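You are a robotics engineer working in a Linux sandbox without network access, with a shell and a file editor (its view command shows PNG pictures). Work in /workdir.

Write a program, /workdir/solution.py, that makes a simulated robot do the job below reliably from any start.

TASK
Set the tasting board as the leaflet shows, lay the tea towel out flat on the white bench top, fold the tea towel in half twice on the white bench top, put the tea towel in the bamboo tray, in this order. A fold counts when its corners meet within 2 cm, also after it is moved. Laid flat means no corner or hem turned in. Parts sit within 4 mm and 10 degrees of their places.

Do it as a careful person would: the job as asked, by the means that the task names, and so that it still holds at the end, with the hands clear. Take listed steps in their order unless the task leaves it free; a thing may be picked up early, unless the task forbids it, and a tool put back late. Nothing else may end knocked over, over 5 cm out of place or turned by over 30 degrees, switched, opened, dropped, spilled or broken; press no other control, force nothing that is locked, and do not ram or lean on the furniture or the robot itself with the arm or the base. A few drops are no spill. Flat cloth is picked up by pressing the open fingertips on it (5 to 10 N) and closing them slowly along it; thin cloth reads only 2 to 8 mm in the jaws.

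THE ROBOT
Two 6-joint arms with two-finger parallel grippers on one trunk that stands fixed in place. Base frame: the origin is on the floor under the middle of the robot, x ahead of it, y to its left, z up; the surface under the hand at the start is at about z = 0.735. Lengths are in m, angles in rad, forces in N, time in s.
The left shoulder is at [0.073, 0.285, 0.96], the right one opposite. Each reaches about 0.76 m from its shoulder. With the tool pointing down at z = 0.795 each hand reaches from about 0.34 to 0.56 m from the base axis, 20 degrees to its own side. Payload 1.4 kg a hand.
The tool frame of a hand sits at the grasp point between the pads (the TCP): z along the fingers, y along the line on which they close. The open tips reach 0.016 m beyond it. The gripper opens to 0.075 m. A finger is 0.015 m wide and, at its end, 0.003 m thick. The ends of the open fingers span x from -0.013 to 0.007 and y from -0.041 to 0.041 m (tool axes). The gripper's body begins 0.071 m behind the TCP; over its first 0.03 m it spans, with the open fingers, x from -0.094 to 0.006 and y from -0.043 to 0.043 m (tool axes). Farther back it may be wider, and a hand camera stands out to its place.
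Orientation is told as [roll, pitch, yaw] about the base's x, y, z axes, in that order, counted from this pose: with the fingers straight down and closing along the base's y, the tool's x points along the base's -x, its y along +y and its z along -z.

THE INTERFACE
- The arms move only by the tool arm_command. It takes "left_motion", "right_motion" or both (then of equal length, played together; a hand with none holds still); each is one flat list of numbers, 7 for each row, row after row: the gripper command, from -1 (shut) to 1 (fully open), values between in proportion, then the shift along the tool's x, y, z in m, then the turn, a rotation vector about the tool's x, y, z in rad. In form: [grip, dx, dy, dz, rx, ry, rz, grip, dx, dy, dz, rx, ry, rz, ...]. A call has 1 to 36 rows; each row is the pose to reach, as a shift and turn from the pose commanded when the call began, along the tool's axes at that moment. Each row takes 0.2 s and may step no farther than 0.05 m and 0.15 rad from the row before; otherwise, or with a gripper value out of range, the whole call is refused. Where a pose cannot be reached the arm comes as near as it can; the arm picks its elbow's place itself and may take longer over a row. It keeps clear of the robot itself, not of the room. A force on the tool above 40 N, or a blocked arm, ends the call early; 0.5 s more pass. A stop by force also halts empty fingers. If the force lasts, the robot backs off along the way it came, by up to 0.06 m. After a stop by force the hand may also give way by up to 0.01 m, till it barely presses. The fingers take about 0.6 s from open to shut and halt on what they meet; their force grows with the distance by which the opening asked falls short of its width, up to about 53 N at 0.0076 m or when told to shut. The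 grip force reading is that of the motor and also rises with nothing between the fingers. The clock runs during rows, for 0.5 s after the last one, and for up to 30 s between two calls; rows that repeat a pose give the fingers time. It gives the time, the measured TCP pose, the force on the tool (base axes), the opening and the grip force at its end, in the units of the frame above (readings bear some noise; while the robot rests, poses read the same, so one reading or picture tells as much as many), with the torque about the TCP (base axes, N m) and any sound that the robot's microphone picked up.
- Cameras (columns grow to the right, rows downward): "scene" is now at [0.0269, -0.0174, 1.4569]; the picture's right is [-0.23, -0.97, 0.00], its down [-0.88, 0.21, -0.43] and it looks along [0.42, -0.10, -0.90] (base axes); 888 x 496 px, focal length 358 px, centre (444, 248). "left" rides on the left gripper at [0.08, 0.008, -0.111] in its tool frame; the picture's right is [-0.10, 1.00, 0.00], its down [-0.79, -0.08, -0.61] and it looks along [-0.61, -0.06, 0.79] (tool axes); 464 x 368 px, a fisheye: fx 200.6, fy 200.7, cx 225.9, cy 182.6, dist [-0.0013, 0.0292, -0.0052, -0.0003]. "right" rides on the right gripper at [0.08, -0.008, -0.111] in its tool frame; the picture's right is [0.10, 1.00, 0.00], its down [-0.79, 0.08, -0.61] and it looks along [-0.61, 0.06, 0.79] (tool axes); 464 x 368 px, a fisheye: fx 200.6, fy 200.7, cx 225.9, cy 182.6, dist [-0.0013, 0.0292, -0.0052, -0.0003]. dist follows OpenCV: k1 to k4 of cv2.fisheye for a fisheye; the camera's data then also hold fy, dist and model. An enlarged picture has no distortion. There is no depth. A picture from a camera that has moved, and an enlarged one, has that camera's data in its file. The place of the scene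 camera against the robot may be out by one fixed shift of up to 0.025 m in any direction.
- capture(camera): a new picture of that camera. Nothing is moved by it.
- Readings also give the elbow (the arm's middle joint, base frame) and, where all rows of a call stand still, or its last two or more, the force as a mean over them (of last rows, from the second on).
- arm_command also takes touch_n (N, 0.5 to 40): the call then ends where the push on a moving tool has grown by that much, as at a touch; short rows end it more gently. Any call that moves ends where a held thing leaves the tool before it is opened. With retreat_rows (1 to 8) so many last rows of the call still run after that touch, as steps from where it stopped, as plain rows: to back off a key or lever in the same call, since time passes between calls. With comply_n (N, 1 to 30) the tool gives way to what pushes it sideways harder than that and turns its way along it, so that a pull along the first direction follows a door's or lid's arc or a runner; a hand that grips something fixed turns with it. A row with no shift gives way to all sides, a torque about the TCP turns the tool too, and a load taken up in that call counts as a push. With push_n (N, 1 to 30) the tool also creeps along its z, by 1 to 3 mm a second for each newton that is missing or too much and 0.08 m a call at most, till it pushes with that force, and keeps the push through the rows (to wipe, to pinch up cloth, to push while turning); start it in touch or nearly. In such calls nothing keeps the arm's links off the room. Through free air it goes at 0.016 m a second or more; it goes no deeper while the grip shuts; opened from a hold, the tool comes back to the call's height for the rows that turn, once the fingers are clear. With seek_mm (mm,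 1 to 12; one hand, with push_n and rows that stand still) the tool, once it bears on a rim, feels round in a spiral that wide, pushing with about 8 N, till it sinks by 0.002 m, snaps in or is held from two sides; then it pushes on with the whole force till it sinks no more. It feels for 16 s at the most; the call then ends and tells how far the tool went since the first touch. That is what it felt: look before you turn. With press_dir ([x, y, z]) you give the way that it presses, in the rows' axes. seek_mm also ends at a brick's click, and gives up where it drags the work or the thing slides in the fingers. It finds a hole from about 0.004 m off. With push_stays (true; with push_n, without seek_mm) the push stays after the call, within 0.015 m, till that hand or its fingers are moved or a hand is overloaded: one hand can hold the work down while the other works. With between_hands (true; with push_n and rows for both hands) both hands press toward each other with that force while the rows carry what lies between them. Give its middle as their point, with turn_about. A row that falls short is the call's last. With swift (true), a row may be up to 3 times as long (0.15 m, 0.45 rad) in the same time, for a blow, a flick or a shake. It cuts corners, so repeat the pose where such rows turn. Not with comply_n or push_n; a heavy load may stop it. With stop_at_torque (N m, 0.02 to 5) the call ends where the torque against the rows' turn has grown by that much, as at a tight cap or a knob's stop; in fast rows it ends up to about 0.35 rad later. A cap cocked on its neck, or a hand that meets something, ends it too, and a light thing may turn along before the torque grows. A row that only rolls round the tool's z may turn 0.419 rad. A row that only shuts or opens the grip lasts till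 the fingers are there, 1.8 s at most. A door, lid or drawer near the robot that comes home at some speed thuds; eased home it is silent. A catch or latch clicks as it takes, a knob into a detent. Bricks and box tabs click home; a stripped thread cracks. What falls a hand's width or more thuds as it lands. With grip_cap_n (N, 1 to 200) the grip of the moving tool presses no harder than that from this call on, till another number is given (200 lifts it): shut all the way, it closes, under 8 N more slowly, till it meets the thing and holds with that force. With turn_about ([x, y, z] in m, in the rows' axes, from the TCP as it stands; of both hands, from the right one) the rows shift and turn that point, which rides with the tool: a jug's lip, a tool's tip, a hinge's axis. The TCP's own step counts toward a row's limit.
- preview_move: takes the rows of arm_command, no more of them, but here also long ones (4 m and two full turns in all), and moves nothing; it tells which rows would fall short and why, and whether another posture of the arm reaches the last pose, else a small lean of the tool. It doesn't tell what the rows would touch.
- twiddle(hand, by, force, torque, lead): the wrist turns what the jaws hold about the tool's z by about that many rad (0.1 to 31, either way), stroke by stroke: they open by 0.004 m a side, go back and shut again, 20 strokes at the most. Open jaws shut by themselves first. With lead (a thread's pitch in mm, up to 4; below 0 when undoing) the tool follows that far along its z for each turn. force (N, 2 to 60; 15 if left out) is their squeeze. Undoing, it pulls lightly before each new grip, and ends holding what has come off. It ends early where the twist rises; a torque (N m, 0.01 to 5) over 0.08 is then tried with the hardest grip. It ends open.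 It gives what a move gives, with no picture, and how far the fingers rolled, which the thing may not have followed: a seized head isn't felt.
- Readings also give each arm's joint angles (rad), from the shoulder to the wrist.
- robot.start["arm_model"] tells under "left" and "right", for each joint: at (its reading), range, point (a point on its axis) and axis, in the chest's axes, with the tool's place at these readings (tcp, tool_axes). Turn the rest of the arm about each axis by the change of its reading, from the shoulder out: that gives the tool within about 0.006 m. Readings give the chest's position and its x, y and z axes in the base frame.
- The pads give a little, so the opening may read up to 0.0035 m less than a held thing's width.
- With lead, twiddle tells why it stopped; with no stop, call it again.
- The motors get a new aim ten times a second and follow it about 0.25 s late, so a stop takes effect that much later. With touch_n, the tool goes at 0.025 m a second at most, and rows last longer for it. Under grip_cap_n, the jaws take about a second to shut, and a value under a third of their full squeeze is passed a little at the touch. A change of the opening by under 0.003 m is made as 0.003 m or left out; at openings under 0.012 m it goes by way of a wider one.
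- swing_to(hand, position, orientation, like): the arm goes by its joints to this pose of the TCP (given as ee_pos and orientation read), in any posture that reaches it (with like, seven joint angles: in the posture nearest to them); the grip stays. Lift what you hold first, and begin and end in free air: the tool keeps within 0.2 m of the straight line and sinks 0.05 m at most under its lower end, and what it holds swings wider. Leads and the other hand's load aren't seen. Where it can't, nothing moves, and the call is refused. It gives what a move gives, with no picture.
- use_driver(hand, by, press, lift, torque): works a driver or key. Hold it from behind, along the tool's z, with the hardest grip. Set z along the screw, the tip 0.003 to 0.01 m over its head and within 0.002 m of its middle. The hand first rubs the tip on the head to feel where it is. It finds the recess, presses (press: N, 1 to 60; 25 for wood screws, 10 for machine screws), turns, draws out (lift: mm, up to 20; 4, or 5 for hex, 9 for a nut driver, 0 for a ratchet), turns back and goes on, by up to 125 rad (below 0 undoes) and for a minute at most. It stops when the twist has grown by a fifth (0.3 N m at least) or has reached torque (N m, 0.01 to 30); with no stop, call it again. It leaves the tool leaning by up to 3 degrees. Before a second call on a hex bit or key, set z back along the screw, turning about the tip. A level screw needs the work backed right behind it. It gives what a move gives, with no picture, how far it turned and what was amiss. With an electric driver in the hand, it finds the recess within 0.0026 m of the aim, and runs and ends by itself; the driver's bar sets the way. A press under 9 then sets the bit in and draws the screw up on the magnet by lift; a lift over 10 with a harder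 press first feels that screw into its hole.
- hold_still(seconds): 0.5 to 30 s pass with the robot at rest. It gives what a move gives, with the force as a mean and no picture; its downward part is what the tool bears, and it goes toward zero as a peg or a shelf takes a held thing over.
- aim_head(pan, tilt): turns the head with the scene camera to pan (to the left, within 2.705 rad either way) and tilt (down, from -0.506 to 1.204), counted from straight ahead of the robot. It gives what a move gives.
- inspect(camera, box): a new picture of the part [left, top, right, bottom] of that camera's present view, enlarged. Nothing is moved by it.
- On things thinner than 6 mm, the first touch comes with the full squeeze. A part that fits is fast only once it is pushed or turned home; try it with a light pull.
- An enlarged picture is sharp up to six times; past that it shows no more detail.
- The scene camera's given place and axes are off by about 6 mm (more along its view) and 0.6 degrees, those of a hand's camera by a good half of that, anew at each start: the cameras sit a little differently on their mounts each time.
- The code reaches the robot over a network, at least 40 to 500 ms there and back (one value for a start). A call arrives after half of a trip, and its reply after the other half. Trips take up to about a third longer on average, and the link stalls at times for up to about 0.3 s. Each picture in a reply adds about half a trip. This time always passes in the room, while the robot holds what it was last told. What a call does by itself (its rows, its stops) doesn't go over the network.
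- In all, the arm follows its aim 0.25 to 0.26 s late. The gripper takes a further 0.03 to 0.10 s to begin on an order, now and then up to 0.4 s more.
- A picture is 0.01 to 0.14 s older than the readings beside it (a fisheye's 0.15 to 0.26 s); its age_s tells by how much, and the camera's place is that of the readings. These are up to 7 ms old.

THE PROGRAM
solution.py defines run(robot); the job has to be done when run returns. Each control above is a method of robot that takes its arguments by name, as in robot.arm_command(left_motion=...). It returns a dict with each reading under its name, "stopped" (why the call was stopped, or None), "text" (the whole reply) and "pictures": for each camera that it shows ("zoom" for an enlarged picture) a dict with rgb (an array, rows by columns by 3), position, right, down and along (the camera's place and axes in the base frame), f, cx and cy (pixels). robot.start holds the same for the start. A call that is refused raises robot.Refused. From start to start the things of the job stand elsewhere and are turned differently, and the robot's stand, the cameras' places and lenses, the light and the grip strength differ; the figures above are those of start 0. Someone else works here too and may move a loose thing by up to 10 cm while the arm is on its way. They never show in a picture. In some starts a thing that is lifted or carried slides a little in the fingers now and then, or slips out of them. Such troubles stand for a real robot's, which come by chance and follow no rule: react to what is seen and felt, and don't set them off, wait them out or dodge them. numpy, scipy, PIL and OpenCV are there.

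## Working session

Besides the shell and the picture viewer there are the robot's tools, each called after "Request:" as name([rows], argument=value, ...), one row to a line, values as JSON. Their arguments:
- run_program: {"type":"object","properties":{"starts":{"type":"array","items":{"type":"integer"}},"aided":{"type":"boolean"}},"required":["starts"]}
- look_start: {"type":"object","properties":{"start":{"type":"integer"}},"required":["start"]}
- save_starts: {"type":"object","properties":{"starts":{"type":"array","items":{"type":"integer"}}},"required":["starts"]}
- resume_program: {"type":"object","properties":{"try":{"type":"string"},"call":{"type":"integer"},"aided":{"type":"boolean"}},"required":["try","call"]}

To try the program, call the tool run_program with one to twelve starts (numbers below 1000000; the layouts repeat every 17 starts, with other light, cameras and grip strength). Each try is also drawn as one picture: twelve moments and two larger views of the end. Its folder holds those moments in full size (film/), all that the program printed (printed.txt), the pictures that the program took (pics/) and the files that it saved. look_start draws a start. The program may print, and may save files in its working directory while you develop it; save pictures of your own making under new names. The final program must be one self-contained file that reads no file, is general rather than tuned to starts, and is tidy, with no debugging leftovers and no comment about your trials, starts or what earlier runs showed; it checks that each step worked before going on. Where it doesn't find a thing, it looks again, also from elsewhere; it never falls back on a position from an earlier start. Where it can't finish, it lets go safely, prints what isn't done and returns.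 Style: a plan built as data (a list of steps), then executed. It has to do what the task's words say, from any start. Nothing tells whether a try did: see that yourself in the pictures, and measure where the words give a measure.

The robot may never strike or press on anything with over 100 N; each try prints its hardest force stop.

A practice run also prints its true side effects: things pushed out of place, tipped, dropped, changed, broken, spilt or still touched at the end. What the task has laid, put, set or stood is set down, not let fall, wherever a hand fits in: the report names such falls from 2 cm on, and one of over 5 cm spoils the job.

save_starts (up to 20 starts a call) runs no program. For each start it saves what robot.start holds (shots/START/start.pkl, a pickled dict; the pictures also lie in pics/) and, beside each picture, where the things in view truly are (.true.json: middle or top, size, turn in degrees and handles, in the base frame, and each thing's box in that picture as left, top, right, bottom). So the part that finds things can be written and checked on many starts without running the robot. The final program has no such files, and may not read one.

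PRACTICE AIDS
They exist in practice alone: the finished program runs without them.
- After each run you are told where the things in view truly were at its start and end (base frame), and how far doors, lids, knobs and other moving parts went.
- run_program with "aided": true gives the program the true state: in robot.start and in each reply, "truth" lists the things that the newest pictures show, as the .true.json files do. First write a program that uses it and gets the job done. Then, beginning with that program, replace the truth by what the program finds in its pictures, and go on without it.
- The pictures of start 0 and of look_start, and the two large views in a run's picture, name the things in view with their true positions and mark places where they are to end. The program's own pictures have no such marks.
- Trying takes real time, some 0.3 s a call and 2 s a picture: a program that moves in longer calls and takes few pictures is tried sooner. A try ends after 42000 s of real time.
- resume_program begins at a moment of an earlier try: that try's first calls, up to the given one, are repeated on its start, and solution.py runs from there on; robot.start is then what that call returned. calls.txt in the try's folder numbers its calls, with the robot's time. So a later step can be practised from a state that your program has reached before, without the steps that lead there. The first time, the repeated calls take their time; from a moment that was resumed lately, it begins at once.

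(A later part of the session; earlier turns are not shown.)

```bash
cd /workdir; cat src/k_folds.py
```

```text
# ---------------------------------------------------------------- folding the towel and putting it away

TILT = 0.8  # how far the fingers point back as they lay a crease down
CORNERS_MEET = 0.02  # how far apart the corners of a fold may lie
HANG_CLEAR = 0.035  # how far the hems hang over the bench

# How a fold is made: the layers that it starts from; for both ends of its crease, the pinch's opening and its good bite;
# how far inside the outline the pinches may be, the best first; the opening at which the fingers stop pressing, their
# force, and how high the fingertips end.
Fold = namedtuple("Fold", "layers openings bites insets gathered force end")
FIRST_FOLD = Fold(1, (0.043, 0.043), ((0.35, 3.6), (0.35, 3.6)), (0.009,), 0.0, 7.0, 0.005)
SECOND_FOLD = Fold(2, (0.043, 0.073), ((0.35, 3.1), (1.9, 3.1)), (0.018, 0.014, 0.01), 0.018, 10.0, 0.007)

# Where the held towel is to be: the place of the fingertips' middle, its turn since it was taken, and the fingers' tilt.
Stage = namedtuple("Stage", "point turn tilt")


def middle_of(pinches):
    return np.mean([each.nip.spot for each in pinches.values()], 0)


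def held_poses(job, room, pinches, stage):
    """By hand, the strain and the pose at a stage."""
    spin, middle, widest = rot(UP * stage.turn), middle_of(pinches), max(each.nip.opening for each in pinches.values())
    points = {hand: stage.point + spin @ at(each.nip.spot - middle, 0) + (widest - each.nip.opening) / 2 * rot(1.7 * stage.tilt) @ UP
              for hand, each in pinches.items()}
    return {hand: holding_at(job, room, hand, points[hand], rot(stage.tilt) @ spin @ each.tool.R) for hand, each in pinches.items()}


def move_held(job, pinches, stages, pace=0.02, turn=0.11):
    room = Room(job.blocks(tray_open=True))
    poses = [held_poses(job, room, pinches, stage) for stage in stages]
    haul(job, {hand: [each[hand][1] for each in poses] for hand in pinches}, pace=pace, turn=turn)


def laying_stages(fold, goal, way, turn):
    """The stages that trail the doubled towel down, going this way, till the fingertips are at the goal."""
    length, tilt = (TOWEL_SIDE - max(fold.openings)) / 2, TILT * np.cross(UP, way)
    steps = ((0.2, length + HANG_CLEAR, 0.0), (0.1, length + HANG_CLEAR - 0.07, 0.3), (0.062, 0.05, 0.75),
             (0.03, fold.end + 0.012, 1.0), (0.015, fold.end + 0.002, 1.0), (0.0, fold.end, 1.0))
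    return [Stage(at(goal - back * way[:2], BENCH_Z + rise), turn, share * tilt) for back, rise, share in steps]


def choose_lay(job, fold, pinches, width, way, turn, goals):
    """The stages for the goal, among these with their costs, that has most room for the towel and suits the arms best."""
    solid, room, best = Room(job.blocks()), Room(job.blocks(tray_open=True)), (np.inf, None)

    def crowding(goal):
        corners = np.array([goal + ahead * way[:2] + side * width / 2 * across(way)
                            for ahead, side in ((0.025, -1), (0.025, 1), (-0.2, 1), (-0.2, -1))])
        border = lifted(border_of(corners), BENCH_Z)
        return 30 * (max(0.035 - solid.distance(border).min(), 0) + max(0.03 + beyond_edge(job.bench, BENCH_HALF, border).max(), 0))

    for cost, goal in sorted(((cost + crowding(goal), goal) for cost, goal in goals), key=lambda option: option[0]):
        if cost >= best[0]:
            break
        stages = laying_stages(fold, goal, way, turn)
        checks = ((stages[0], 0.3), (stages[-1], 1.0), (stages[-1]._replace(point=stages[-1].point + 0.04 * way), 0.5))
        for stage, weight in checks:
            strains, poses = zip(*held_poses(job, room, pinches, stage).values())
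            cost += weight * sum(strains) + 40 * max(0.015 - job.rig.gap(dict(zip(pinches, poses)), HOLDING_BALLS), 0)
        best = min(best, (cost, stages), key=lambda option: option[0])
    dbg("lay plan", best[0], best[1][-1].point, way, turn)
    return best[1]


def fold_by_crease(job, cloth, fold, pinches, stages, way):
    """Lifts the towel by the line of its crease, so that the halves hang together, and trails them down."""
    first, level = stages[0], np.zeros(3)
    start, top = at(middle_of(pinches), BENCH_Z), at(middle_of(pinches), first.point[2])
    pinch(job, cloth, pinches, fold.force, 0.002, fold.layers)
    move_held(job, pinches, [Stage(start + share * (top - start), 0.0, level) for share in (0.3, 0.65, 1.0)])
    dbg("TRUE", "hung", [job.hand_view(hand) and 0 for hand in pinches])
    move_held(job, pinches, [Stage(top + share * (first.point - top), share * first.turn, level) for share in (0.33, 0.66, 1.0)])
    job.rig.call("hold_still", seconds=1.0)
    dbg("TRUE", "ready")
    move_held(job, pinches, stages[1:], [SWEEP, 0.035, 0.02, 0.012, 0.012], 0.25)
    dbg("TRUE", "laid", [job.rig.pose(h).R[:, 2].round(2).tolist() for h in pinches])
    slip_out(job, pinches, [0.045 * way + 0.006 * UP], 0.01 + 0.002 * fold.layers)
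    job.folds = [heading(bearing(earlier) + first.turn) for earlier in job.folds] + [way[:2]]


def crease_nips(fold, ends):
    """By hand, the nips on the line between two points of the outline."""
    line = unit(ends[1] - ends[0])
    hands = ("right", "left") if line[1] > 0 else ("left", "right")
    return {hand: [Nip(end + side * inset * line, across(line), opening, 60 * (fold.insets[0] - inset),
                       gathered=fold.gathered, bite=bite) for inset in fold.insets]
            for hand, end, side, opening, bite in zip(hands, ends, (1, -1), fold.openings, fold.bites)}


def fold_across(job, cloth, fold, ends):
    """Folds the towel along the line through two points, and lays it down with the crease toward the robot."""
    middle, line = ends.mean(0), unit(ends[1] - ends[0])
    ends = [cloth.edge_toward(middle, side * line) for side in (-1, 1)]
    pinches, way = checked_pinches(job, crease_nips(fold, ends)), -job.place.R[:, 0]
    if not pinches:
        return False
    dbg("crease pinches", *[(h, p.nip.spot.round(3).tolist(), p.tool.R[:, 2].round(2).tolist(), round(tool_yaw(p.tool), 2), round(p.ease, 2)) for h, p in pinches.items()])
    goals = [(3 * norm(np.subtract(offset, [-0.02, 0])), job.place([*offset, 0])[:2])
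             for offset in itertools.product(np.arange(-0.06, 0.03, 0.015), np.arange(-0.04, 0.07, 0.02))]
    turn = wrap(2 * (bearing(way) - bearing(across(line)))) / 2
    fold_by_crease(job, cloth, fold, pinches, choose_lay(job, fold, pinches, TOWEL_SIDE / fold.layers, way, turn, goals), way)
    return True


def fold_once(job):
    cloth = look_at_towel(job)
    square = cloth.square(job.place.yaw)
    if flaws_among(cloth.gaps(square), 0.012):
        raise Undone("the towel doesn't lie flat")
    ends = middles_of(square)[[0, 2]]
    if not fold_across(job, cloth, FIRST_FOLD, ends):
        slide_towel(job, cloth, 1, wrap(job.place.yaw + np.pi / 2 - bearing(ends[1] - ends[0])), job.place.p[:2])
        raise Trouble("the towel had to be moved within reach")


def look_at_folded(job):
    """Checks that the towel lies as the folds should have left it.

    Gives the towel, its outline's corners, the number of the side that is the last crease, and the way out across that."""
    cloth = look_at_towel(job, 2 * len(job.folds))
    quad = cloth.quad()
    crease = np.argmax(-np.array([across(side) for side in unit(np.roll(quad, -1, 0) - quad)]) @ job.folds[-1])
    job.folds[-1] = -across(unit(quad[crease - 3] - quad[crease]))
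    sides = np.roll(sides_of(quad), -crease)
    wanted = TOWEL_SIDE * np.array([1.0, 0.5, 1.0, 0.5] if len(job.folds) == 1 else [0.5] * 4)
    dbg("FOLDED", len(job.folds), sides, sides_of(cloth.box()), cloth.misses(np.roll(quad, -crease, 0)), cloth.area / TOWEL_SIDE ** 2)
    if np.abs(sides - wanted).max() > 0.04 or (np.sort(sides_of(cloth.box())) - np.sort(wanted)).max() > 0.022:
        raise Undone("the corners of the folded towel don't meet")
    return cloth, quad, crease, job.folds[-1]


def press_crease(job):
    """Presses the fingertips on the first crease, which the fold leaves standing up."""
    cloth, quad, crease, out = look_at_folded(job)
    for share in (0.21, 0.79):
        spot = quad[crease] + share * (quad[crease - 3] - quad[crease]) - 0.005 * out
        pinches = easiest_pinch(job, [Nip(spot, across(out), FULL_OPENING)])
        if pinches:
            press_on(job, cloth, pinches, 9.0, 0.01, 2)
            job.rig.call("hold_still", seconds=1.0)
            lift_off(job, pinches)


def iron_corners(job):
    """Irons the folded towel's loose corners, of which the topmost tend to curl up."""
    cloth, quad, _, _ = look_at_folded(job)
    gaps = cloth.gaps(quad)
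    for number in np.argsort(quad @ sum(job.folds))[:3 - len(job.folds)]:
        gap = gaps[number]
        iron(job, cloth, gap._replace(point=gap.point - 0.003 * len(job.folds) * gap.way, cut=0.0), 2 * len(job.folds))


def slide_folded(job, facing, goal):
    """Slides the folded towel till its middle is near a goal and its last crease faces this heading."""
    for tries in range(4):
        cloth, _, _, out = look_at_folded(job)
        turn = wrap(facing - bearing(out))
        if abs(turn) < 0.1 + 0.1 * tries and norm(goal - cloth.middle) < 0.015 + 0.015 * tries:
            return
        slide_towel(job, cloth, 2 * len(job.folds), turn, goal)


def turn_lengthwise(job):
    """Slides the doubled towel to where both hands can take its middle; its more curled end is to come on top."""
    def ease(spot):
        offset, angle = spot
        middle, line = job.place([*offset, 0])[:2], heading(job.place.yaw + np.pi / 2 + angle)
        ends = middle + np.outer([-1, 1], job.curled_end * TOWEL_SIDE / 4 * line)
        return ease_of(plan_pinches(job, crease_nips(SECOND_FOLD, ends))) - 2 * norm(offset) - 0.3 * abs(angle)

    offset, angle = max(itertools.product(itertools.product((-0.025, 0.0, 0.025), (-0.03, 0.0, 0.03)), (-0.3, 0.0, 0.3)), key=ease)
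    dbg("lengthwise", offset, angle, job.curled_end)
    slide_folded(job, job.place.yaw + angle - job.curled_end * np.pi / 2, job.place([*offset, 0])[:2])


def fold_again(job):
    cloth, quad, crease, out = look_at_folded(job)
    ends = middles_of(quad)[[crease, crease - 2]]
    if abs(out @ job.place.R[:2, 0]) > 0.55 or not fold_across(job, cloth, SECOND_FOLD, ends):
        turn_lengthwise(job)
        raise Trouble("the towel had to be moved within reach")


def into_tray(job):
    """The way along one of the tray's sides that leads from the towel's place into it."""
    ways = heading(job.tray.yaw + np.arange(4) * np.pi / 2)
    return ways[np.argmax(ways @ (job.tray.p - job.place.p)[:2])]


def turn_to_tray(job):
    """Slides the folded towel in front of the tray, with its last crease toward it."""
    way = into_tray(job)
    slide_folded(job, bearing(way), job.tray.p[:2] - (TRAY_HALF[0] + 0.12 + TOWEL_SIDE / 4) * way)


def scoop(job, cloth, pinches, out):
    """Slides the lower finger of a tilted hand in under the folded towel's crease, and shuts the other one on it."""
    rig, opening = job.rig, 0.03
    (hand, each), = pinches.items()
    start = Stage(at(each.nip.spot + 0.045 * out[:2], BENCH_Z + 0.001), 0.0, TILT * np.cross(UP, out))
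    shut = held_poses(job, Room(job.blocks(tray_open=True)), pinches, start)[hand][1]
    wide = shut.shifted(upper_side(shut) * opening / 2)
    job.come_to({hand: wide.shifted(0.04 * UP)}, opening)
    for height in (0.02, 0.008):
        sight_cloth(job, hand, cloth, each.nip.spot, [0.007, 0.007, 0.003])
        rig.settle(hand, wide.shifted(height * UP))
    rig.settle(hand, wide.shifted(-0.004 * UP), sink=True, press=4.0)
    dbg("TRUE", "down", (rig.pose(hand).p - wide.p) * 1e3, rig.state[hand + "_contact_force"])
    rig.offset[hand] = rig.offset[hand] + (wide.p[2] - rig.pose(hand).p[2]) * UP
    for forward in (0.0, 0.02, 0.045):
        push_on(rig, {hand: [wide.shifted(0.004 * UP - forward * out)]}, pace=0.006)
        dbg("TRUE", "round", (rig.pose(hand).p - wide.p) * 1e3, rig.state[hand + "_contact_force"])
    dbg("view", job.hand_view(hand) and 0)
    now = rig.pose(hand)
    push_on(rig, {hand: [now.shifted(-upper_side(now) * opening / 2)]}, opening=0.0, pace=0.003)
    rig.grip([hand], 0.0, rows=2, grip_cap_n=200)
    dbg("TRUE", "shut")
    if rig.width(hand) < 0.35 * LAYER:
        raise Trouble("the fingers didn't get round the folded towel")


def put_in_tray(job):
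    """Takes the folded towel by its last crease and draws it low over the rim into the tray."""
    cloth, quad, crease, out = look_at_folded(job)
    way, out, edge = at(into_tray(job), 0), at(out, 0), middles_of(quad)[crease]
    pinches = plan_pinches(job, {"left": [Nip(edge - 0.028 * out[:2], out[:2], 0.03)]}) if way @ out > 0.8 else None
    if not pinches:
        turn_to_tray(job)
        raise Trouble("the towel had to be moved within reach")
    scoop(job, cloth, pinches, out)
    now, turn, tilt = tips_of(job.rig.pose("left")), wrap(bearing(way) - bearing(out)), TILT * np.cross(UP, way)
    aside = (now[:2] - cloth.box().mean(0)) @ across(out)
    goal = at(job.tray.p[:2] + (TOWEL_SIDE / 4 - 0.005) * way[:2] + aside * across(way), TRAY_FLOOR_Z + 0.007)
    rim = at(goal - 0.185 * way, BENCH_Z + 0.048)
    move_held(job, pinches, [Stage(now + (rim - now) * [0.4, 0.4, 0.7], turn / 2, rot(-UP * turn / 2) @ tilt),
                             Stage(rim, turn, tilt), Stage(rim + 0.11 * way, turn, tilt),
                             Stage(goal - 0.02 * way + 0.018 * UP, turn, 0.8 * tilt), Stage(goal, turn, 0.6 * tilt)], 0.012)
    dbg("TRUE", "laid")
    slip_out(job, pinches, [0.012 * way + 0.012 * UP, 0.025 * way + 0.04 * UP], 0.014)


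def check_tray(job):
    """Checks that the towel lies within the rim, and that no layer stands out from the others at the loose corner."""
    cloth, quad, _, out = look_at_folded(job)
    dbg("TRAY", job.tray.inverse()(lifted(cloth.box(), 0))[:, :2].round(3).tolist())
    if beyond_edge(job.tray, TRAY_HALF, lifted(cloth.line, BENCH_Z)).max() > -0.005:
        slide_towel(job, cloth, 8, wrap(4 * (job.tray.yaw - bearing(out))) / 4, job.tray.p[:2])
        raise Trouble("the towel had to be moved off the tray's rim")
    apart = norm(cloth.top_layer() - quad[np.argmin(quad @ sum(job.folds))]).min()
    dbg("APART", apart, sides_of(cloth.box()))
    if apart > CORNERS_MEET or sides_of(cloth.box()).max() > TOWEL_SIDE / 2 + 0.8 * CORNERS_MEET:
        raise Undone("the corners of the towel in the tray don't meet")
```

```bash
cd /workdir; cat src/b_arm.py; cat src/z_plan.py; cat dev/x2.py; cat dev/hook.py; cat dev/variants.py; cat dev/build.py
```

```text
# ---------------------------------------------------------------- the arms

SIDES = {"left": 1.0, "right": -1.0}
OTHER = {"left": "right", "right": "left"}
JOINT_LOW = np.array([-2.583, -1.536, 0.035, -1.536, 0.035, -2.059])
JOINT_HIGH = np.array([3.019, 2.059, 3.054, 1.536, 3.107, 2.059])
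JOINT_STIFFNESS = np.array([80.0, 80.0, 80.0, 10.0, 10.0, 10.0])
JOINT_DRAG = np.array([0.004, 0.013, 0.011, 0.007, 0.006, 0.006])  # how far friction holds a joint back
UPPER_ARM, FOREARM, FOREARM_BEND = 0.264, math.hypot(0.06, 0.245), math.atan2(0.06, 0.245)
FULL_OPENING, TIP = 0.075, 0.016
FALLS_SHORT = re.compile(r"(left|right) hand out of reach.*?row (\d+).*?short by ([\d.]+) m(?: and ([\d.]+) rad)?")
# Balls (x, y, z, radius) in the tool's axes that the robot keeps off its own body.
HULL = np.array([[0.083, 0, -0.135, 0.019], [-0.011, 0.039, -0.045, 0.03], [-0.011, -0.039, -0.045, 0.03],
                 [-0.07, 0.017, -0.079, 0.05], [-0.07, -0.017, -0.079, 0.05], [-0.044, 0, -0.168, 0.059]])


def shoulder(hand):
    return np.array([0.06, 0.3 * SIDES[hand], 0.96])


def joints_for(hand, pose):
    """The elbow-up joint angles for a pose of the tool; out of reach, those of the stretched arm."""
    side, x, z = SIDES[hand], pose.R[:, 0], pose.R[:, 2]
    wrist = pose.p - 0.1664 * z - 0.044 * x - shoulder(hand)
    swing = bearing(wrist)
    c, s = math.cos(swing), math.sin(swing)
    pitch = math.atan2(z[0] * c + z[1] * s, z[2]) % (2 * math.pi)
    out = wrist[0] * c + wrist[1] * s - 0.074 * math.sin(pitch) - 0.02
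    up = wrist[2] - 0.074 * math.cos(pitch)
    cosine = (out * out + up * up - UPPER_ARM ** 2 - FOREARM ** 2) / (2 * UPPER_ARM * FOREARM)
    bend = math.acos(min(max(cosine, -1), 1))
    lift = math.atan2(out, up) - math.atan2(FOREARM * math.sin(bend), UPPER_ARM + FOREARM * math.cos(bend))
    elbow = bend + FOREARM_BEND
    axis = np.array([c * math.cos(pitch), s * math.cos(pitch), -math.sin(pitch)])
    return np.array([-side * swing, lift, elbow, wrap(pitch - lift - elbow),
                     math.acos(min(max(side * (z[0] * s - z[1] * c), -1), 1)),
                     side * math.atan2(axis @ pose.R[:, 1], axis @ x)])


def slack(hand, pose):
    """How easily an arm takes a pose: 0 at the end of its reach or of a joint's range, 1 and more with ease."""
    q = joints_for(hand, pose)
    spare = (UPPER_ARM + FOREARM) * (1 - math.cos((q[2] - FOREARM_BEND) / 2))
    return min((q - JOINT_LOW).min() / 0.2, (JOINT_HIGH - q).min() / 0.2, (spare - 0.004) / 0.03)


def body_gap(hand, pose):
    """How far a hand is from where the robot would stop it short of its base or the arm's mount."""
    points = pose(HULL[:, :3])
    outside = np.abs(points - [0, 0, 0.5]) - [0.16, 0.43, 0.372]
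    base = norm(np.maximum(outside, 0)) + np.minimum(outside.max(-1), 0)
    mount = np.hypot(norm((points - shoulder(hand))[:, :2]), np.maximum(points[:, 2] - 1.0, 0)) - 0.059
    return (np.minimum(base, mount) - HULL[:, 3]).min()


def arm_at(hand, q):
    """The tool's pose, the joints' places and the joints' axes at these angles."""
    s = SIDES[hand]
    points = np.array([[0.06, 0.3 * s, 0.92], [0.08, 0.3 * s, 0.96], [0.08, 0.3 * s, 1.224], [0.02, 0.3 * s, 1.469],
                       [0.02, 0.3 * s, 1.543], [0.02, 0.3 * s, 1.543], [0.064, 0.1336 * s, 1.543]])
    axes = np.array([[0, 0, -s], [0, 1, 0], [0, 1, 0], [0, 1, 0], [-s, 0, 0], [0, 1, 0]])
    R = np.array([[1, 0, 0], [0, 0, -s], [0, s, 0]])
    for j in range(6):
        turn = rot(axes[j] * q[j])
        points[j + 1:] = (points[j + 1:] - points[j]) @ turn.T + points[j]
        axes[j + 1:] = axes[j + 1:] @ turn.T
        R = turn @ R
    return Pose(points[6], R), points[:6], axes


def wrist_axes(hand, pose):
    """The directions about which the wrist's three joints turn the tool."""
    z = pose.R[:, 2]
    pitch = at(across(heading(bearing(pose([-0.044, 0, -0.1664]) - shoulder(hand)))), 0)
    return np.array([pitch, unit(np.cross(pitch, z)), z])


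def wind_up(hand, q, force):
    """The joints' extra lead that makes the tool press with this force."""
    tool, points, axes = arm_at(hand, q)
    return np.cross(axes, tool.p - points) @ force / JOINT_STIFFNESS


def rows_between(a, b, pace, turn):
    return max(1, math.ceil(norm(b.p - a.p) / pace), math.ceil(norm(rotvec(a.R.T @ b.R)) / turn))


class Stopped(Trouble):
    """The robot ended a move early."""


class Rig:
    """The robot, with moves that make up for the friction in its soft joints and for its readings' errors.

    Poses are as the scene camera has the room; readings and aims are as the robot has them."""

    def __init__(self, robot):
        self.robot = robot
        self.state = dict(robot.start)
        self.aim = {hand: self.reading(hand) for hand in SIDES}
        self.opening = {hand: self.width(hand) for hand in SIDES}
        self.drag = {hand: np.zeros(6) for hand in SIDES}
        self.offset = {hand: np.zeros(3) for hand in SIDES}
        self.twist = {hand: np.zeros(3) for hand in SIDES}
        self.friction = {hand: JOINT_DRAG for hand in SIDES}
        self.unsure = set()  # the hands whose aims the robot may have changed
        self.camera_shift = {camera: np.zeros(3) for camera in ("scene", *SIDES)}

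    def call(self, tool, **arguments):
        try:
            reply = getattr(self.robot, tool)(**arguments)
        except self.robot.Refused as refusal:
            raise Trouble(f"{tool} was refused: {refusal}") from None
        self.state.update(reply)
        return reply

    def reading(self, hand):
        turn = Rotation.from_euler("xyz", self.state[hand + "_orientation"]).as_matrix()
        return Pose(np.array(self.state[hand + "_ee_pos"], float), turn @ TOOL_DOWN)

    def wrist_error(self, hand, reading):
        return rot(self.twist[hand] @ wrist_axes(hand, reading))

    def pose(self, hand):
        reading = self.reading(hand)
        return Pose(reading.p + self.offset[hand], self.wrist_error(hand, reading) @ reading.R)

    def as_read(self, hand, pose):
        reading = pose
        for _ in range(2):
            reading = Pose(pose.p - self.offset[hand], self.wrist_error(hand, reading).T @ pose.R)
        return reading

    def slack(self, hand, pose):
        pose = self.as_read(hand, pose)
        return min(slack(hand, pose), (body_gap(hand, pose) - 0.012) / 0.015)

    def gap(self, poses, balls):
        """The room that the arms leave each other in these poses, truly and as the robot has them."""
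        return min(arms_gap(poses, balls), arms_gap({hand: self.as_read(hand, poses[hand]) for hand in SIDES}, balls))

    def can_go(self, routes):
        """Whether the robot would take the hands through these poses together."""
        legs, motions = max(map(len, routes.values())), {}
        for hand, way in routes.items():
            poses = [way[min(leg, len(way) - 1)] for leg in np.unique(np.linspace(0, legs - 1, 36).round().astype(int))]
            turn, rows = np.zeros(3), []
            for step in (self.aim[hand].inverse() @ self.as_read(hand, pose) for pose in poses):
                short = rotvec(step.R)
                turn = min(short, short - 2 * np.pi * unit(short), key=lambda each: norm(each - turn))
                rows += [0.0, *step.p, *turn]
            motions[hand + "_motion"] = floats(rows)
        try:
            text = self.robot.preview_move(**motions)["text"]
            dbg("PREVIEW", text[:300] if "fall short" in text else "ok")
            return "fall short" not in text
        except self.robot.Refused:
            return True

    def width(self, hand):
        return self.state[hand + "_gripper_width"]

    def elbow_up(self, hand):
        """Whether the arm stands in the posture that the moves here reckon with."""
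        angles = np.delete(self.state[hand + "_joint angles"], 2)
        return np.abs(angles - joints_for(hand, self.reading(hand))).max() < 0.15

    def lead(self, hand):
        return joints_for(hand, self.aim[hand]) - joints_for(hand, self.reading(hand))

    def view(self, camera, picture, white=None):
        view = View(picture, white, self.camera_shift[camera])
        if camera in SIDES:
            view.pose = self.pose(camera) @ self.reading(camera).inverse() @ view.pose
        return view

    def look(self, camera):
        if camera in SIDES:
            self.call("hold_still", seconds=0.5)
        return self.view(camera, self.call("capture", camera=camera)["pictures"][camera])

    def zoom(self, camera, view, points):
        reply = self.call("inspect", camera=camera, box=view.box_round(points))
        return self.view(camera, reply["pictures"]["zoom"], view.white)

    def shift_camera(self, camera, views, by):
        """Corrects a camera's given place, for these views and from now on."""
        self.camera_shift[camera] = self.camera_shift[camera] + views[0].pose.R.T @ by
        for view in views:
            view.pose = view.pose.shifted(by)

    def register(self, hand, views, seen, known):
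        """Corrects a hand's pose and its camera's views so that a thing seen by it is where it is known to be."""
        change = known @ seen.inverse()
        tool, reading = change @ self.pose(hand), self.reading(hand)
        self.offset[hand] = tool.p - reading.p
        self.twist[hand] = np.linalg.solve(wrist_axes(hand, reading).T, rotvec(tool.R @ reading.R.T))
        for view in views:
            view.pose = change @ view.pose

    def swing(self, hand, pose):
        pose = self.as_read(hand, pose)
        angles = Rotation.from_matrix(pose.R @ TOOL_DOWN).as_euler("xyz")
        like = np.insert(joints_for(hand, pose), 2, 0.0)
        reply = self.call("swing_to", hand=hand, position=floats(pose.p), orientation=floats(angles), like=floats(like))
        self.aim[hand] = self.reading(hand) if reply["stopped"] else pose
        self.drag[hand] = np.clip(self.lead(hand), -JOINT_DRAG, JOINT_DRAG)
        if reply["stopped"]:
            raise Stopped(reply["stopped"])
        self.unsure.discard(hand)

    def play(self, rows, **options):
        """Sends rows of (aim, opening) to one hand or both; goes on past a row that the robot misses by a little."""
        shortfalls = 0
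        while any(rows.values()):
            motions = {}
            for hand in rows:
                steps = [(self.aim[hand].inverse() @ aim, opening) for aim, opening in rows[hand][:36]]
                motions[hand + "_motion"] = floats(
                    v for step, opening in steps
                    for v in (np.clip(2 * opening / FULL_OPENING - 1, -1, 1), *step.p, *rotvec(step.R)))
            reply = self.call("arm_command", **motions, **options)
            short = {hand: (int(row), float(by), float(angle or 0)) for hand, row, by, angle in FALLS_SHORT.findall(reply["text"])}
            count, shortfalls = min([len(steps)] + [row for row, _, _ in short.values()]), shortfalls + bool(short)
            failure = reply["stopped"] or next((f"the {hand} hand's way is out of reach" for hand, (_, by, angle) in short.items()
                                                if by > 0.012 or angle > 0.12 or shortfalls > 8), None)
            for hand in rows:
                before = rows[hand][count - 2][0] if count > 1 else self.aim[hand]
                aim, self.opening[hand] = rows[hand][count - 1]
                if hand in short:
                    aim = aim.toward(before, min(short[hand][1] / max(norm(aim.p - before.p), 1e-4), 1.0))
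                self.aim[hand] = self.reading(hand) if failure else aim
            if failure or short:
                self.unsure.update(rows)
            if failure:
                raise Stopped(failure)
            rows = self.spaced({hand: each[count:] for hand, each in rows.items()}, options.get("swift", False))

    def move(self, routes, opening=None, pace=0.03, turn=0.11, press=0.0, then_press=0.0):
        """Takes hands from where they are through poses; they may press down all the way, or at its end.

        The pace, in m a row, may be given for each leg."""
        legs = range(max(map(len, routes.values())))
        paces = np.broadcast_to(pace, len(legs))
        routes = {hand: [self.reading(hand)] + [self.as_read(hand, way[min(leg, len(way) - 1)]) for leg in legs]
                  for hand, way in routes.items()}
        counts = [max(rows_between(*way[leg:leg + 2], paces[leg], turn) for way in routes.values()) for leg in legs]
        rows = {}
        for hand, way in routes.items():
            poses = [way[leg].toward(way[leg + 1], (k + 1) / counts[leg]) for leg in legs for k in range(counts[leg])]
            q, drag, aims = joints_for(hand, way[0]), self.drag[hand], []
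            for pose in poses:
                last, q = q, joints_for(hand, pose)
                drag = np.clip(drag + 8 * (q - last), -JOINT_DRAG, JOINT_DRAG)
                aims.append(self.ahead(hand, pose, drag + wind_up(hand, q, -press * UP) if press else drag))
            if then_press:
                aims.append(self.ahead(hand, poses[-1], drag + wind_up(hand, q, -then_press * UP)))
            self.drag[hand] = drag
            goal = self.opening[hand] if opening is None else opening
            rows[hand] = list(zip(aims, np.linspace(self.opening[hand], goal, len(aims) + 1)[1:]))
        swift = bool(paces.max() > 0.05)
        self.play(self.spaced(rows, swift), **({"swift": True} if swift else {}))

    @staticmethod
    def ahead(hand, pose, lead):
        """The aim that lies ahead of a pose by these joint angles."""
        q = joints_for(hand, pose)
        return arm_at(hand, q + lead)[0] @ (arm_at(hand, q)[0].inverse() @ pose)

    def spaced(self, rows, swift=False):
        """The rows, with more put in where a step would be too long."""
        result, last = {hand: [] for hand in rows}, {hand: self.aim[hand] for hand in rows}
        longest = np.array([0.049, 0.148]) * (3 if swift else 1)
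        for row in zip(*rows.values()):
            count = max(rows_between(last[hand], aim, *longest) for hand, (aim, _) in zip(rows, row))
            for hand, (aim, opening) in zip(rows, row):
                result[hand] += [(last[hand].toward(aim, (k + 1) / count), opening) for k in range(count)]
                last[hand] = aim
        return result

    def settle(self, hand, pose, sink=False, press=0.0):
        """Backs a hand off and brings it down onto a pose close by; with sink, it only goes on down, and may press.

        Each joint turns the same way every time, so that its friction and play repeat."""
        pose = self.as_read(hand, pose)
        rise = joints_for(hand, pose.shifted(0.007 * UP)) - joints_for(hand, pose)
        way = np.where(rise < -1e-5, -1.0, 1.0)
        lead, back = -way * self.friction[hand], rise + 0.006 * way
        if sink:
            aims = [self.ahead(hand, self.reading(hand).toward(pose, share), lead) for share in (0.25, 0.5, 0.75, 1)]
            if press:
                aims.append(self.ahead(hand, pose, lead + wind_up(hand, joints_for(hand, pose), -press * UP)))
        else:
            leads = [back + 1.5 * way * JOINT_DRAG] * 2 + [lead + share * back for share in (1, 0.6, 0.3, 0)]
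            aims = [self.ahead(hand, pose, each) for each in leads]
        self.play(self.spaced({hand: [(aim, self.opening[hand]) for aim in aims]}))
        self.drag[hand] = -way * JOINT_DRAG
        if not sink:
            felt = np.clip(-way * self.lead(hand), -0.03, 0.045)
            self.friction[hand] = 0.35 * self.friction[hand] + 0.65 * felt

    def grip(self, hands, opening, rows=1, **options):
        self.play({hand: [(self.aim[hand], w) for w in np.linspace(self.opening[hand], opening, rows + 1)[1:]]
                   for hand in hands}, **options)
# ---------------------------------------------------------------- the plan

def get_ready(job):
    job.turn_head()
    job.survey()


def finish(job):
    job.park()


def let_go_safely(job):
    """Sets down what the hands hold and lifts them clear."""
    rig = job.rig
    shut = [hand for hand in SIDES if hand not in job.held and rig.opening[hand] < 0.001]
    if job.place and shut:
        put_cloth_down(job, shut)
    for hand in SIDES:
        if hand in job.held and rig.width(hand) > job.held[hand].kind.width - 0.008:
            kind, held = job.held[hand]
            now = rig.pose(hand) @ held
            spots = [p for p in free_spots(job, kind) if rig.slack(hand, tool_for(job, hand, Pose(p, now.R))) > 0.3]
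            stand_on_bench(job, hand, upright(min(spots, key=lambda p: norm(p - now.p), default=at(now.p, BENCH_Z)), now.yaw))
        job.held.pop(hand, None)
        if rig.pose(hand).p[2] < 0.885:
            rig.grip([hand], min(max(rig.width(hand) + 0.01, rig.opening[hand]), FULL_OPENING))
            rig.move({hand: job.rising(hand)})


# A step is tried so many times. Where it finds the work before it undone, the plan goes back to the step named by redo.
Step = namedtuple("Step", "name action arguments tries redo", defaults=((), 3, None))
SPREAD = "lay the towel out flat"
SET_BOARD = [Step(f"put the {seat.name} in its place", place_part, (seat,), 8) for seat in SEATS]
PLAN = [
    Step("look the bench over", get_ready),
    *SET_BOARD,
    Step(SPREAD, spread, tries=40),
    Step("pull the towel square", pull_square, redo=SPREAD),
    Step("fold the towel in half", fold_once, redo=SPREAD),
    Step("press the crease flat", press_crease, redo=SPREAD),
    Step("iron the corners", iron_corners, redo=SPREAD),
    Step("turn the towel lengthwise", turn_lengthwise, redo=SPREAD),
    Step("fold the towel in half again", fold_again, redo=SPREAD),
    Step("iron the top corner", iron_corners, redo=SPREAD),
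    Step("turn the towel to the tray", turn_to_tray, redo=SPREAD),
    Step("put the towel in the tray", put_in_tray, tries=4, redo=SPREAD),
    Step("check the towel in the tray", check_tray, redo=SPREAD),
    Step("check the board", check_board),
    *SET_BOARD,
    Step("take the hands clear", finish),
]
FRESH_STARTS = 12
MISHAPS = (Trouble, LookupError, ValueError, cv2.error)  # a picture that shows too little can leave nothing to reckon with


def carry_out(job, step):
    for _ in range(step.tries):
        try:
            step.action(job, *step.arguments)
            return True
        except MISHAPS as trouble:
            dbg("BUG" if not isinstance(trouble, Trouble) else "", "" if isinstance(trouble, Trouble) else _tb.format_exc())
            print(f"{step.name}: {trouble}")
            for _ in range(3):
                with contextlib.suppress(*MISHAPS):
                    let_go_safely(job)
                    break
            if isinstance(trouble, Undone):
                break
            if isinstance(trouble, Unseen):
                job.turn_head()
    return False


def run(robot):
    job, names = Job(robot), [step.name for step in PLAN]
    number, fresh_starts = 0, FRESH_STARTS
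    while number < len(PLAN):
        step = PLAN[number]
        dbg("STEP", step.name)
        if carry_out(job, step):
            number += 1
        elif step.redo and fresh_starts and job.has_time():
            number, fresh_starts = names.index(step.redo), fresh_starts - 1
        else:
            with contextlib.suppress(*MISHAPS):
                finish(job)
            print("Not done:", "; ".join(dict.fromkeys(names[names.index(step.redo or step.name):])))
            return
    print("Done.")
import os
START=int(os.getcwd().rsplit('start',1)[1].split('_')[0]) if 'start' in os.getcwd() else 0
RUN=int(os.path.basename(os.getcwd())[:3]) if 'start' in os.getcwd() else 0
V=dict(last=True,folds=[],tea=True,stop=99,limit=10000,spare=1800,redo=8)
VARIANTS={}
exec(open('/workdir/dev/variants.py').read())
V.update(VARIANTS.get(START,{})); V.update(VARIANTS.get(('run',RUN),{}))
exec(V.get('code',''))
class TimeUp(Exception): pass
_look=look_at_towel
def look_at_towel(job,layers=1):
    c=_look(job,layers)
    if 'start' in os.getcwd() and _time.time()-_S['t0']>V['limit']: raise TimeUp
    return c
def mismatch():
    t=_towel()
    if not t: return None,np.zeros(6,int)
    C=np.array(t['own_corners']); return t,(np.sort(norm(C[:,None]-C)[np.triu_indices(4,1)])*1000).round().astype(int)
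def report(job,name,ok):
    if ok and name in('pull_square','fold_once','fold_again'): _look(job,max(2*len(job.folds),1))
    t,d=mismatch()
    if t:
        z=(np.array(t['own_corners'])[:,2]*1000-735).round().astype(int)
        txt=f"{name[:7]} {'' if ok else 'FAILED'} {t.get('lies_open')} {[*z.tolist(),int(d[5]-d[4])] if name in('spread','pull_square') else d[:2] if d[-1]>200 else d[-3:]} n{_S['n']} t{_time.time()-_S['t0']:.0f}"
        print(txt) if name in('pull_square','fold_once','fold_again','check_tray') else dbg('PRINT',txt)
    return d
def main(robot):
    job=Job(robot); dbg('V',START,V); number=0; redo=V['redo']; names=[s.name for s in PLAN]
    while number<len(PLAN) and number<=V['stop']:
        step=PLAN[number]
        if step.action is place_part and not V['tea']: number+=1; continue
        dbg('STEP',step.name)
        try:
            ok=carry_out(job,step)
            d=report(job,step.action.__name__,ok) if 5<number<17 else None
        except TimeUp: print('time up in',step.name,job.lays); break
        except Exception: print('BUG',_tb.format_exc()[-300:]); dbg(_tb.format_exc()); ok=False
        if step.action is check_board: dbg('BOARD',list(job.placed)); len(job.placed)<5 and print('board',list(job.placed)); ok=False
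        if ok or step.action is place_part: number+=1
        elif number and redo and _time.time()-_S['t0']<V['limit']-V['spare']: redo-=1; number=6; job.lays=0
        else: break
import time as _time, pickle as _pickle, traceback as _tb
np.set_printoptions(precision=3,suppress=True,linewidth=200)
_log=open('dbg.txt','w'); _S=dict(n=0,rig=None,t0=_time.time())
import os as _os
_D='/workdir/data/'+_os.path.basename(_os.getcwd()); _os.makedirs(_D,exist_ok=True); _cf=open(_D+'/calls.pks','wb')
def _towel():
    t=[x for x in _S.get('truth') or [] if x['name']=='tea towel' and 'own_corners' in x]; return t[0] if t else None
def dbg(*a):
    if a and isinstance(a[0],str) and a[0]=='TRUE':
        t=_towel(); r=_S['rig']
        if not t: return
        C=np.array(t['own_corners']); _S.setdefault('marks',[]).append(dict(n=_S['n'],tag=a[1],C=C,open=t.get('lies_open'),top=t['top_z'],tools={h:tuple(r.pose(h)) for h in SIDES},w={h:r.width(h) for h in SIDES}))
        a=a+(t.get('lies_open'),t['top_z'],(C*1000).round().astype(int).tolist(),*[(h[0],(tips_of(r.pose(h))*1000).round().astype(int).tolist(),round(r.width(h)*1000,1)) for h in SIDES if r.pose(h).p[0]>0.1])
    r=_S['rig']; t=r.state.get('clock',0) if r else 0
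    print(f"{_S['n']:4d} {t:6.1f}",*[np.round(x,4) if isinstance(x,(float,np.ndarray,np.floating)) else x for x in a],file=_log,flush=True)
_call=Rig.call
def _c(self,tool,**k):
    _S['rig']=self; r=_call(self,tool,**k); _S['n']+=1
    if _S['n']==1: _S['t0']=_time.time()
    if tool=='arm_command':
        _pickle.dump(dict(n=_S['n'],k=k,aim={h:tuple(self.aim[h]) for h in SIDES},st={a:b for a,b in r.items() if a not in('pictures','truth')}),_cf); _cf.flush()
        if r['stopped'] or 'out of reach' in r['text']: dbg('STOP',(r['stopped'] or '')[:80],*[(h[0],self.pose(h).p.round(3).tolist(),r[h+'_contact_force']) for h in SIDES],'gap %.3f'%arms_gap({h:self.reading(h) for h in SIDES},hand_balls(0.03)))
    if r.get('truth') is not None: _S['truth']=r['truth']
    return r
Rig.call=_c
_view=Rig.view
def _v(self,camera,picture,white=None):
    v=_view(self,camera,picture,white)
    _pickle.dump(dict(n=_S['n'],cam=camera,pic={k:(cv2.imencode('.png',x)[1] if k=='rgb' else x) for k,x in picture.items()},white=v.white,pose=tuple(v.pose),truth=_S.get('truth'),tools={h:tuple(self.pose(h)) for h in SIDES},state={k:x for k,x in self.state.items() if k not in('pictures','text','truth','arm_model')}),open(f"{_D}/{_S['n']}.pkl",'wb'))
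    return v
Rig.view=_v
_print=print
def print(*a,**k):
    if 'file' not in k:
        dbg('PRINT',*a)
        if str(a[0]).startswith('lay the towel out flat:'): return
    _print(*a,**k)
_run=run
def run(robot):
    try: globals().get('main',_run)(robot)
    except Exception:
        dbg(_tb.format_exc()); _print(_tb.format_exc()[-600:])
    finally:
        _pickle.dump(_S.get('marks',[]),open('marks.pkl','wb')); _print('real',int(_time.time()-_S['t0']),'clock',_S['rig'].state.get('clock'),'calls',_S['n'])
VARIANTS={('run',73):dict(g=28),('run',74):dict(g=36,lift=1),('run',75):dict(g=22,lift=3)}
"""build.py [final | extra.py ...]: joins src/ into solution.py"""
import sys,glob,re
src='\n\n'.join(open(f).read() for f in sorted(glob.glob('/workdir/src/*.py')))
if sys.argv[1:]==['final']:
    src=re.sub(r'(?m)^ *(else:\n *)?dbg\(.*\n(?= *\S|\n)',lambda m:'',src) if False else src
    src=re.sub(r'(?m)^( *)else:\n\1    dbg\(.*\n(?!\1    )','',src)
    src=re.sub(r'(?m)^ *dbg\(.*\n','',src)
else:
    src+='\n\n'+open('/workdir/dev/hook.py').read()+''.join('\n\n'+open(f).read() for f in sys.argv[1:])
compile(src,'solution.py','exec')
open('/workdir/solution.py','w').write(src); print(len(src.splitlines()),'lines')

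import ast as _ast, collections as _c
_t=_ast.parse(''.join(open(f).read()+'\n' for f in sorted(__import__('glob').glob('/workdir/src/*.py'))))
_n=[x.name for x in _t.body if isinstance(x,(_ast.FunctionDef,_ast.ClassDef))]+[t.id for x in _t.body if isinstance(x,_ast.Assign) for T in x.targets for t in _ast.walk(T) if isinstance(t,_ast.Name)]
_d=[k for k,v in _c.Counter(_n).items() if v>1]
assert not _d,('DUPLICATE NAMES',_d)
```

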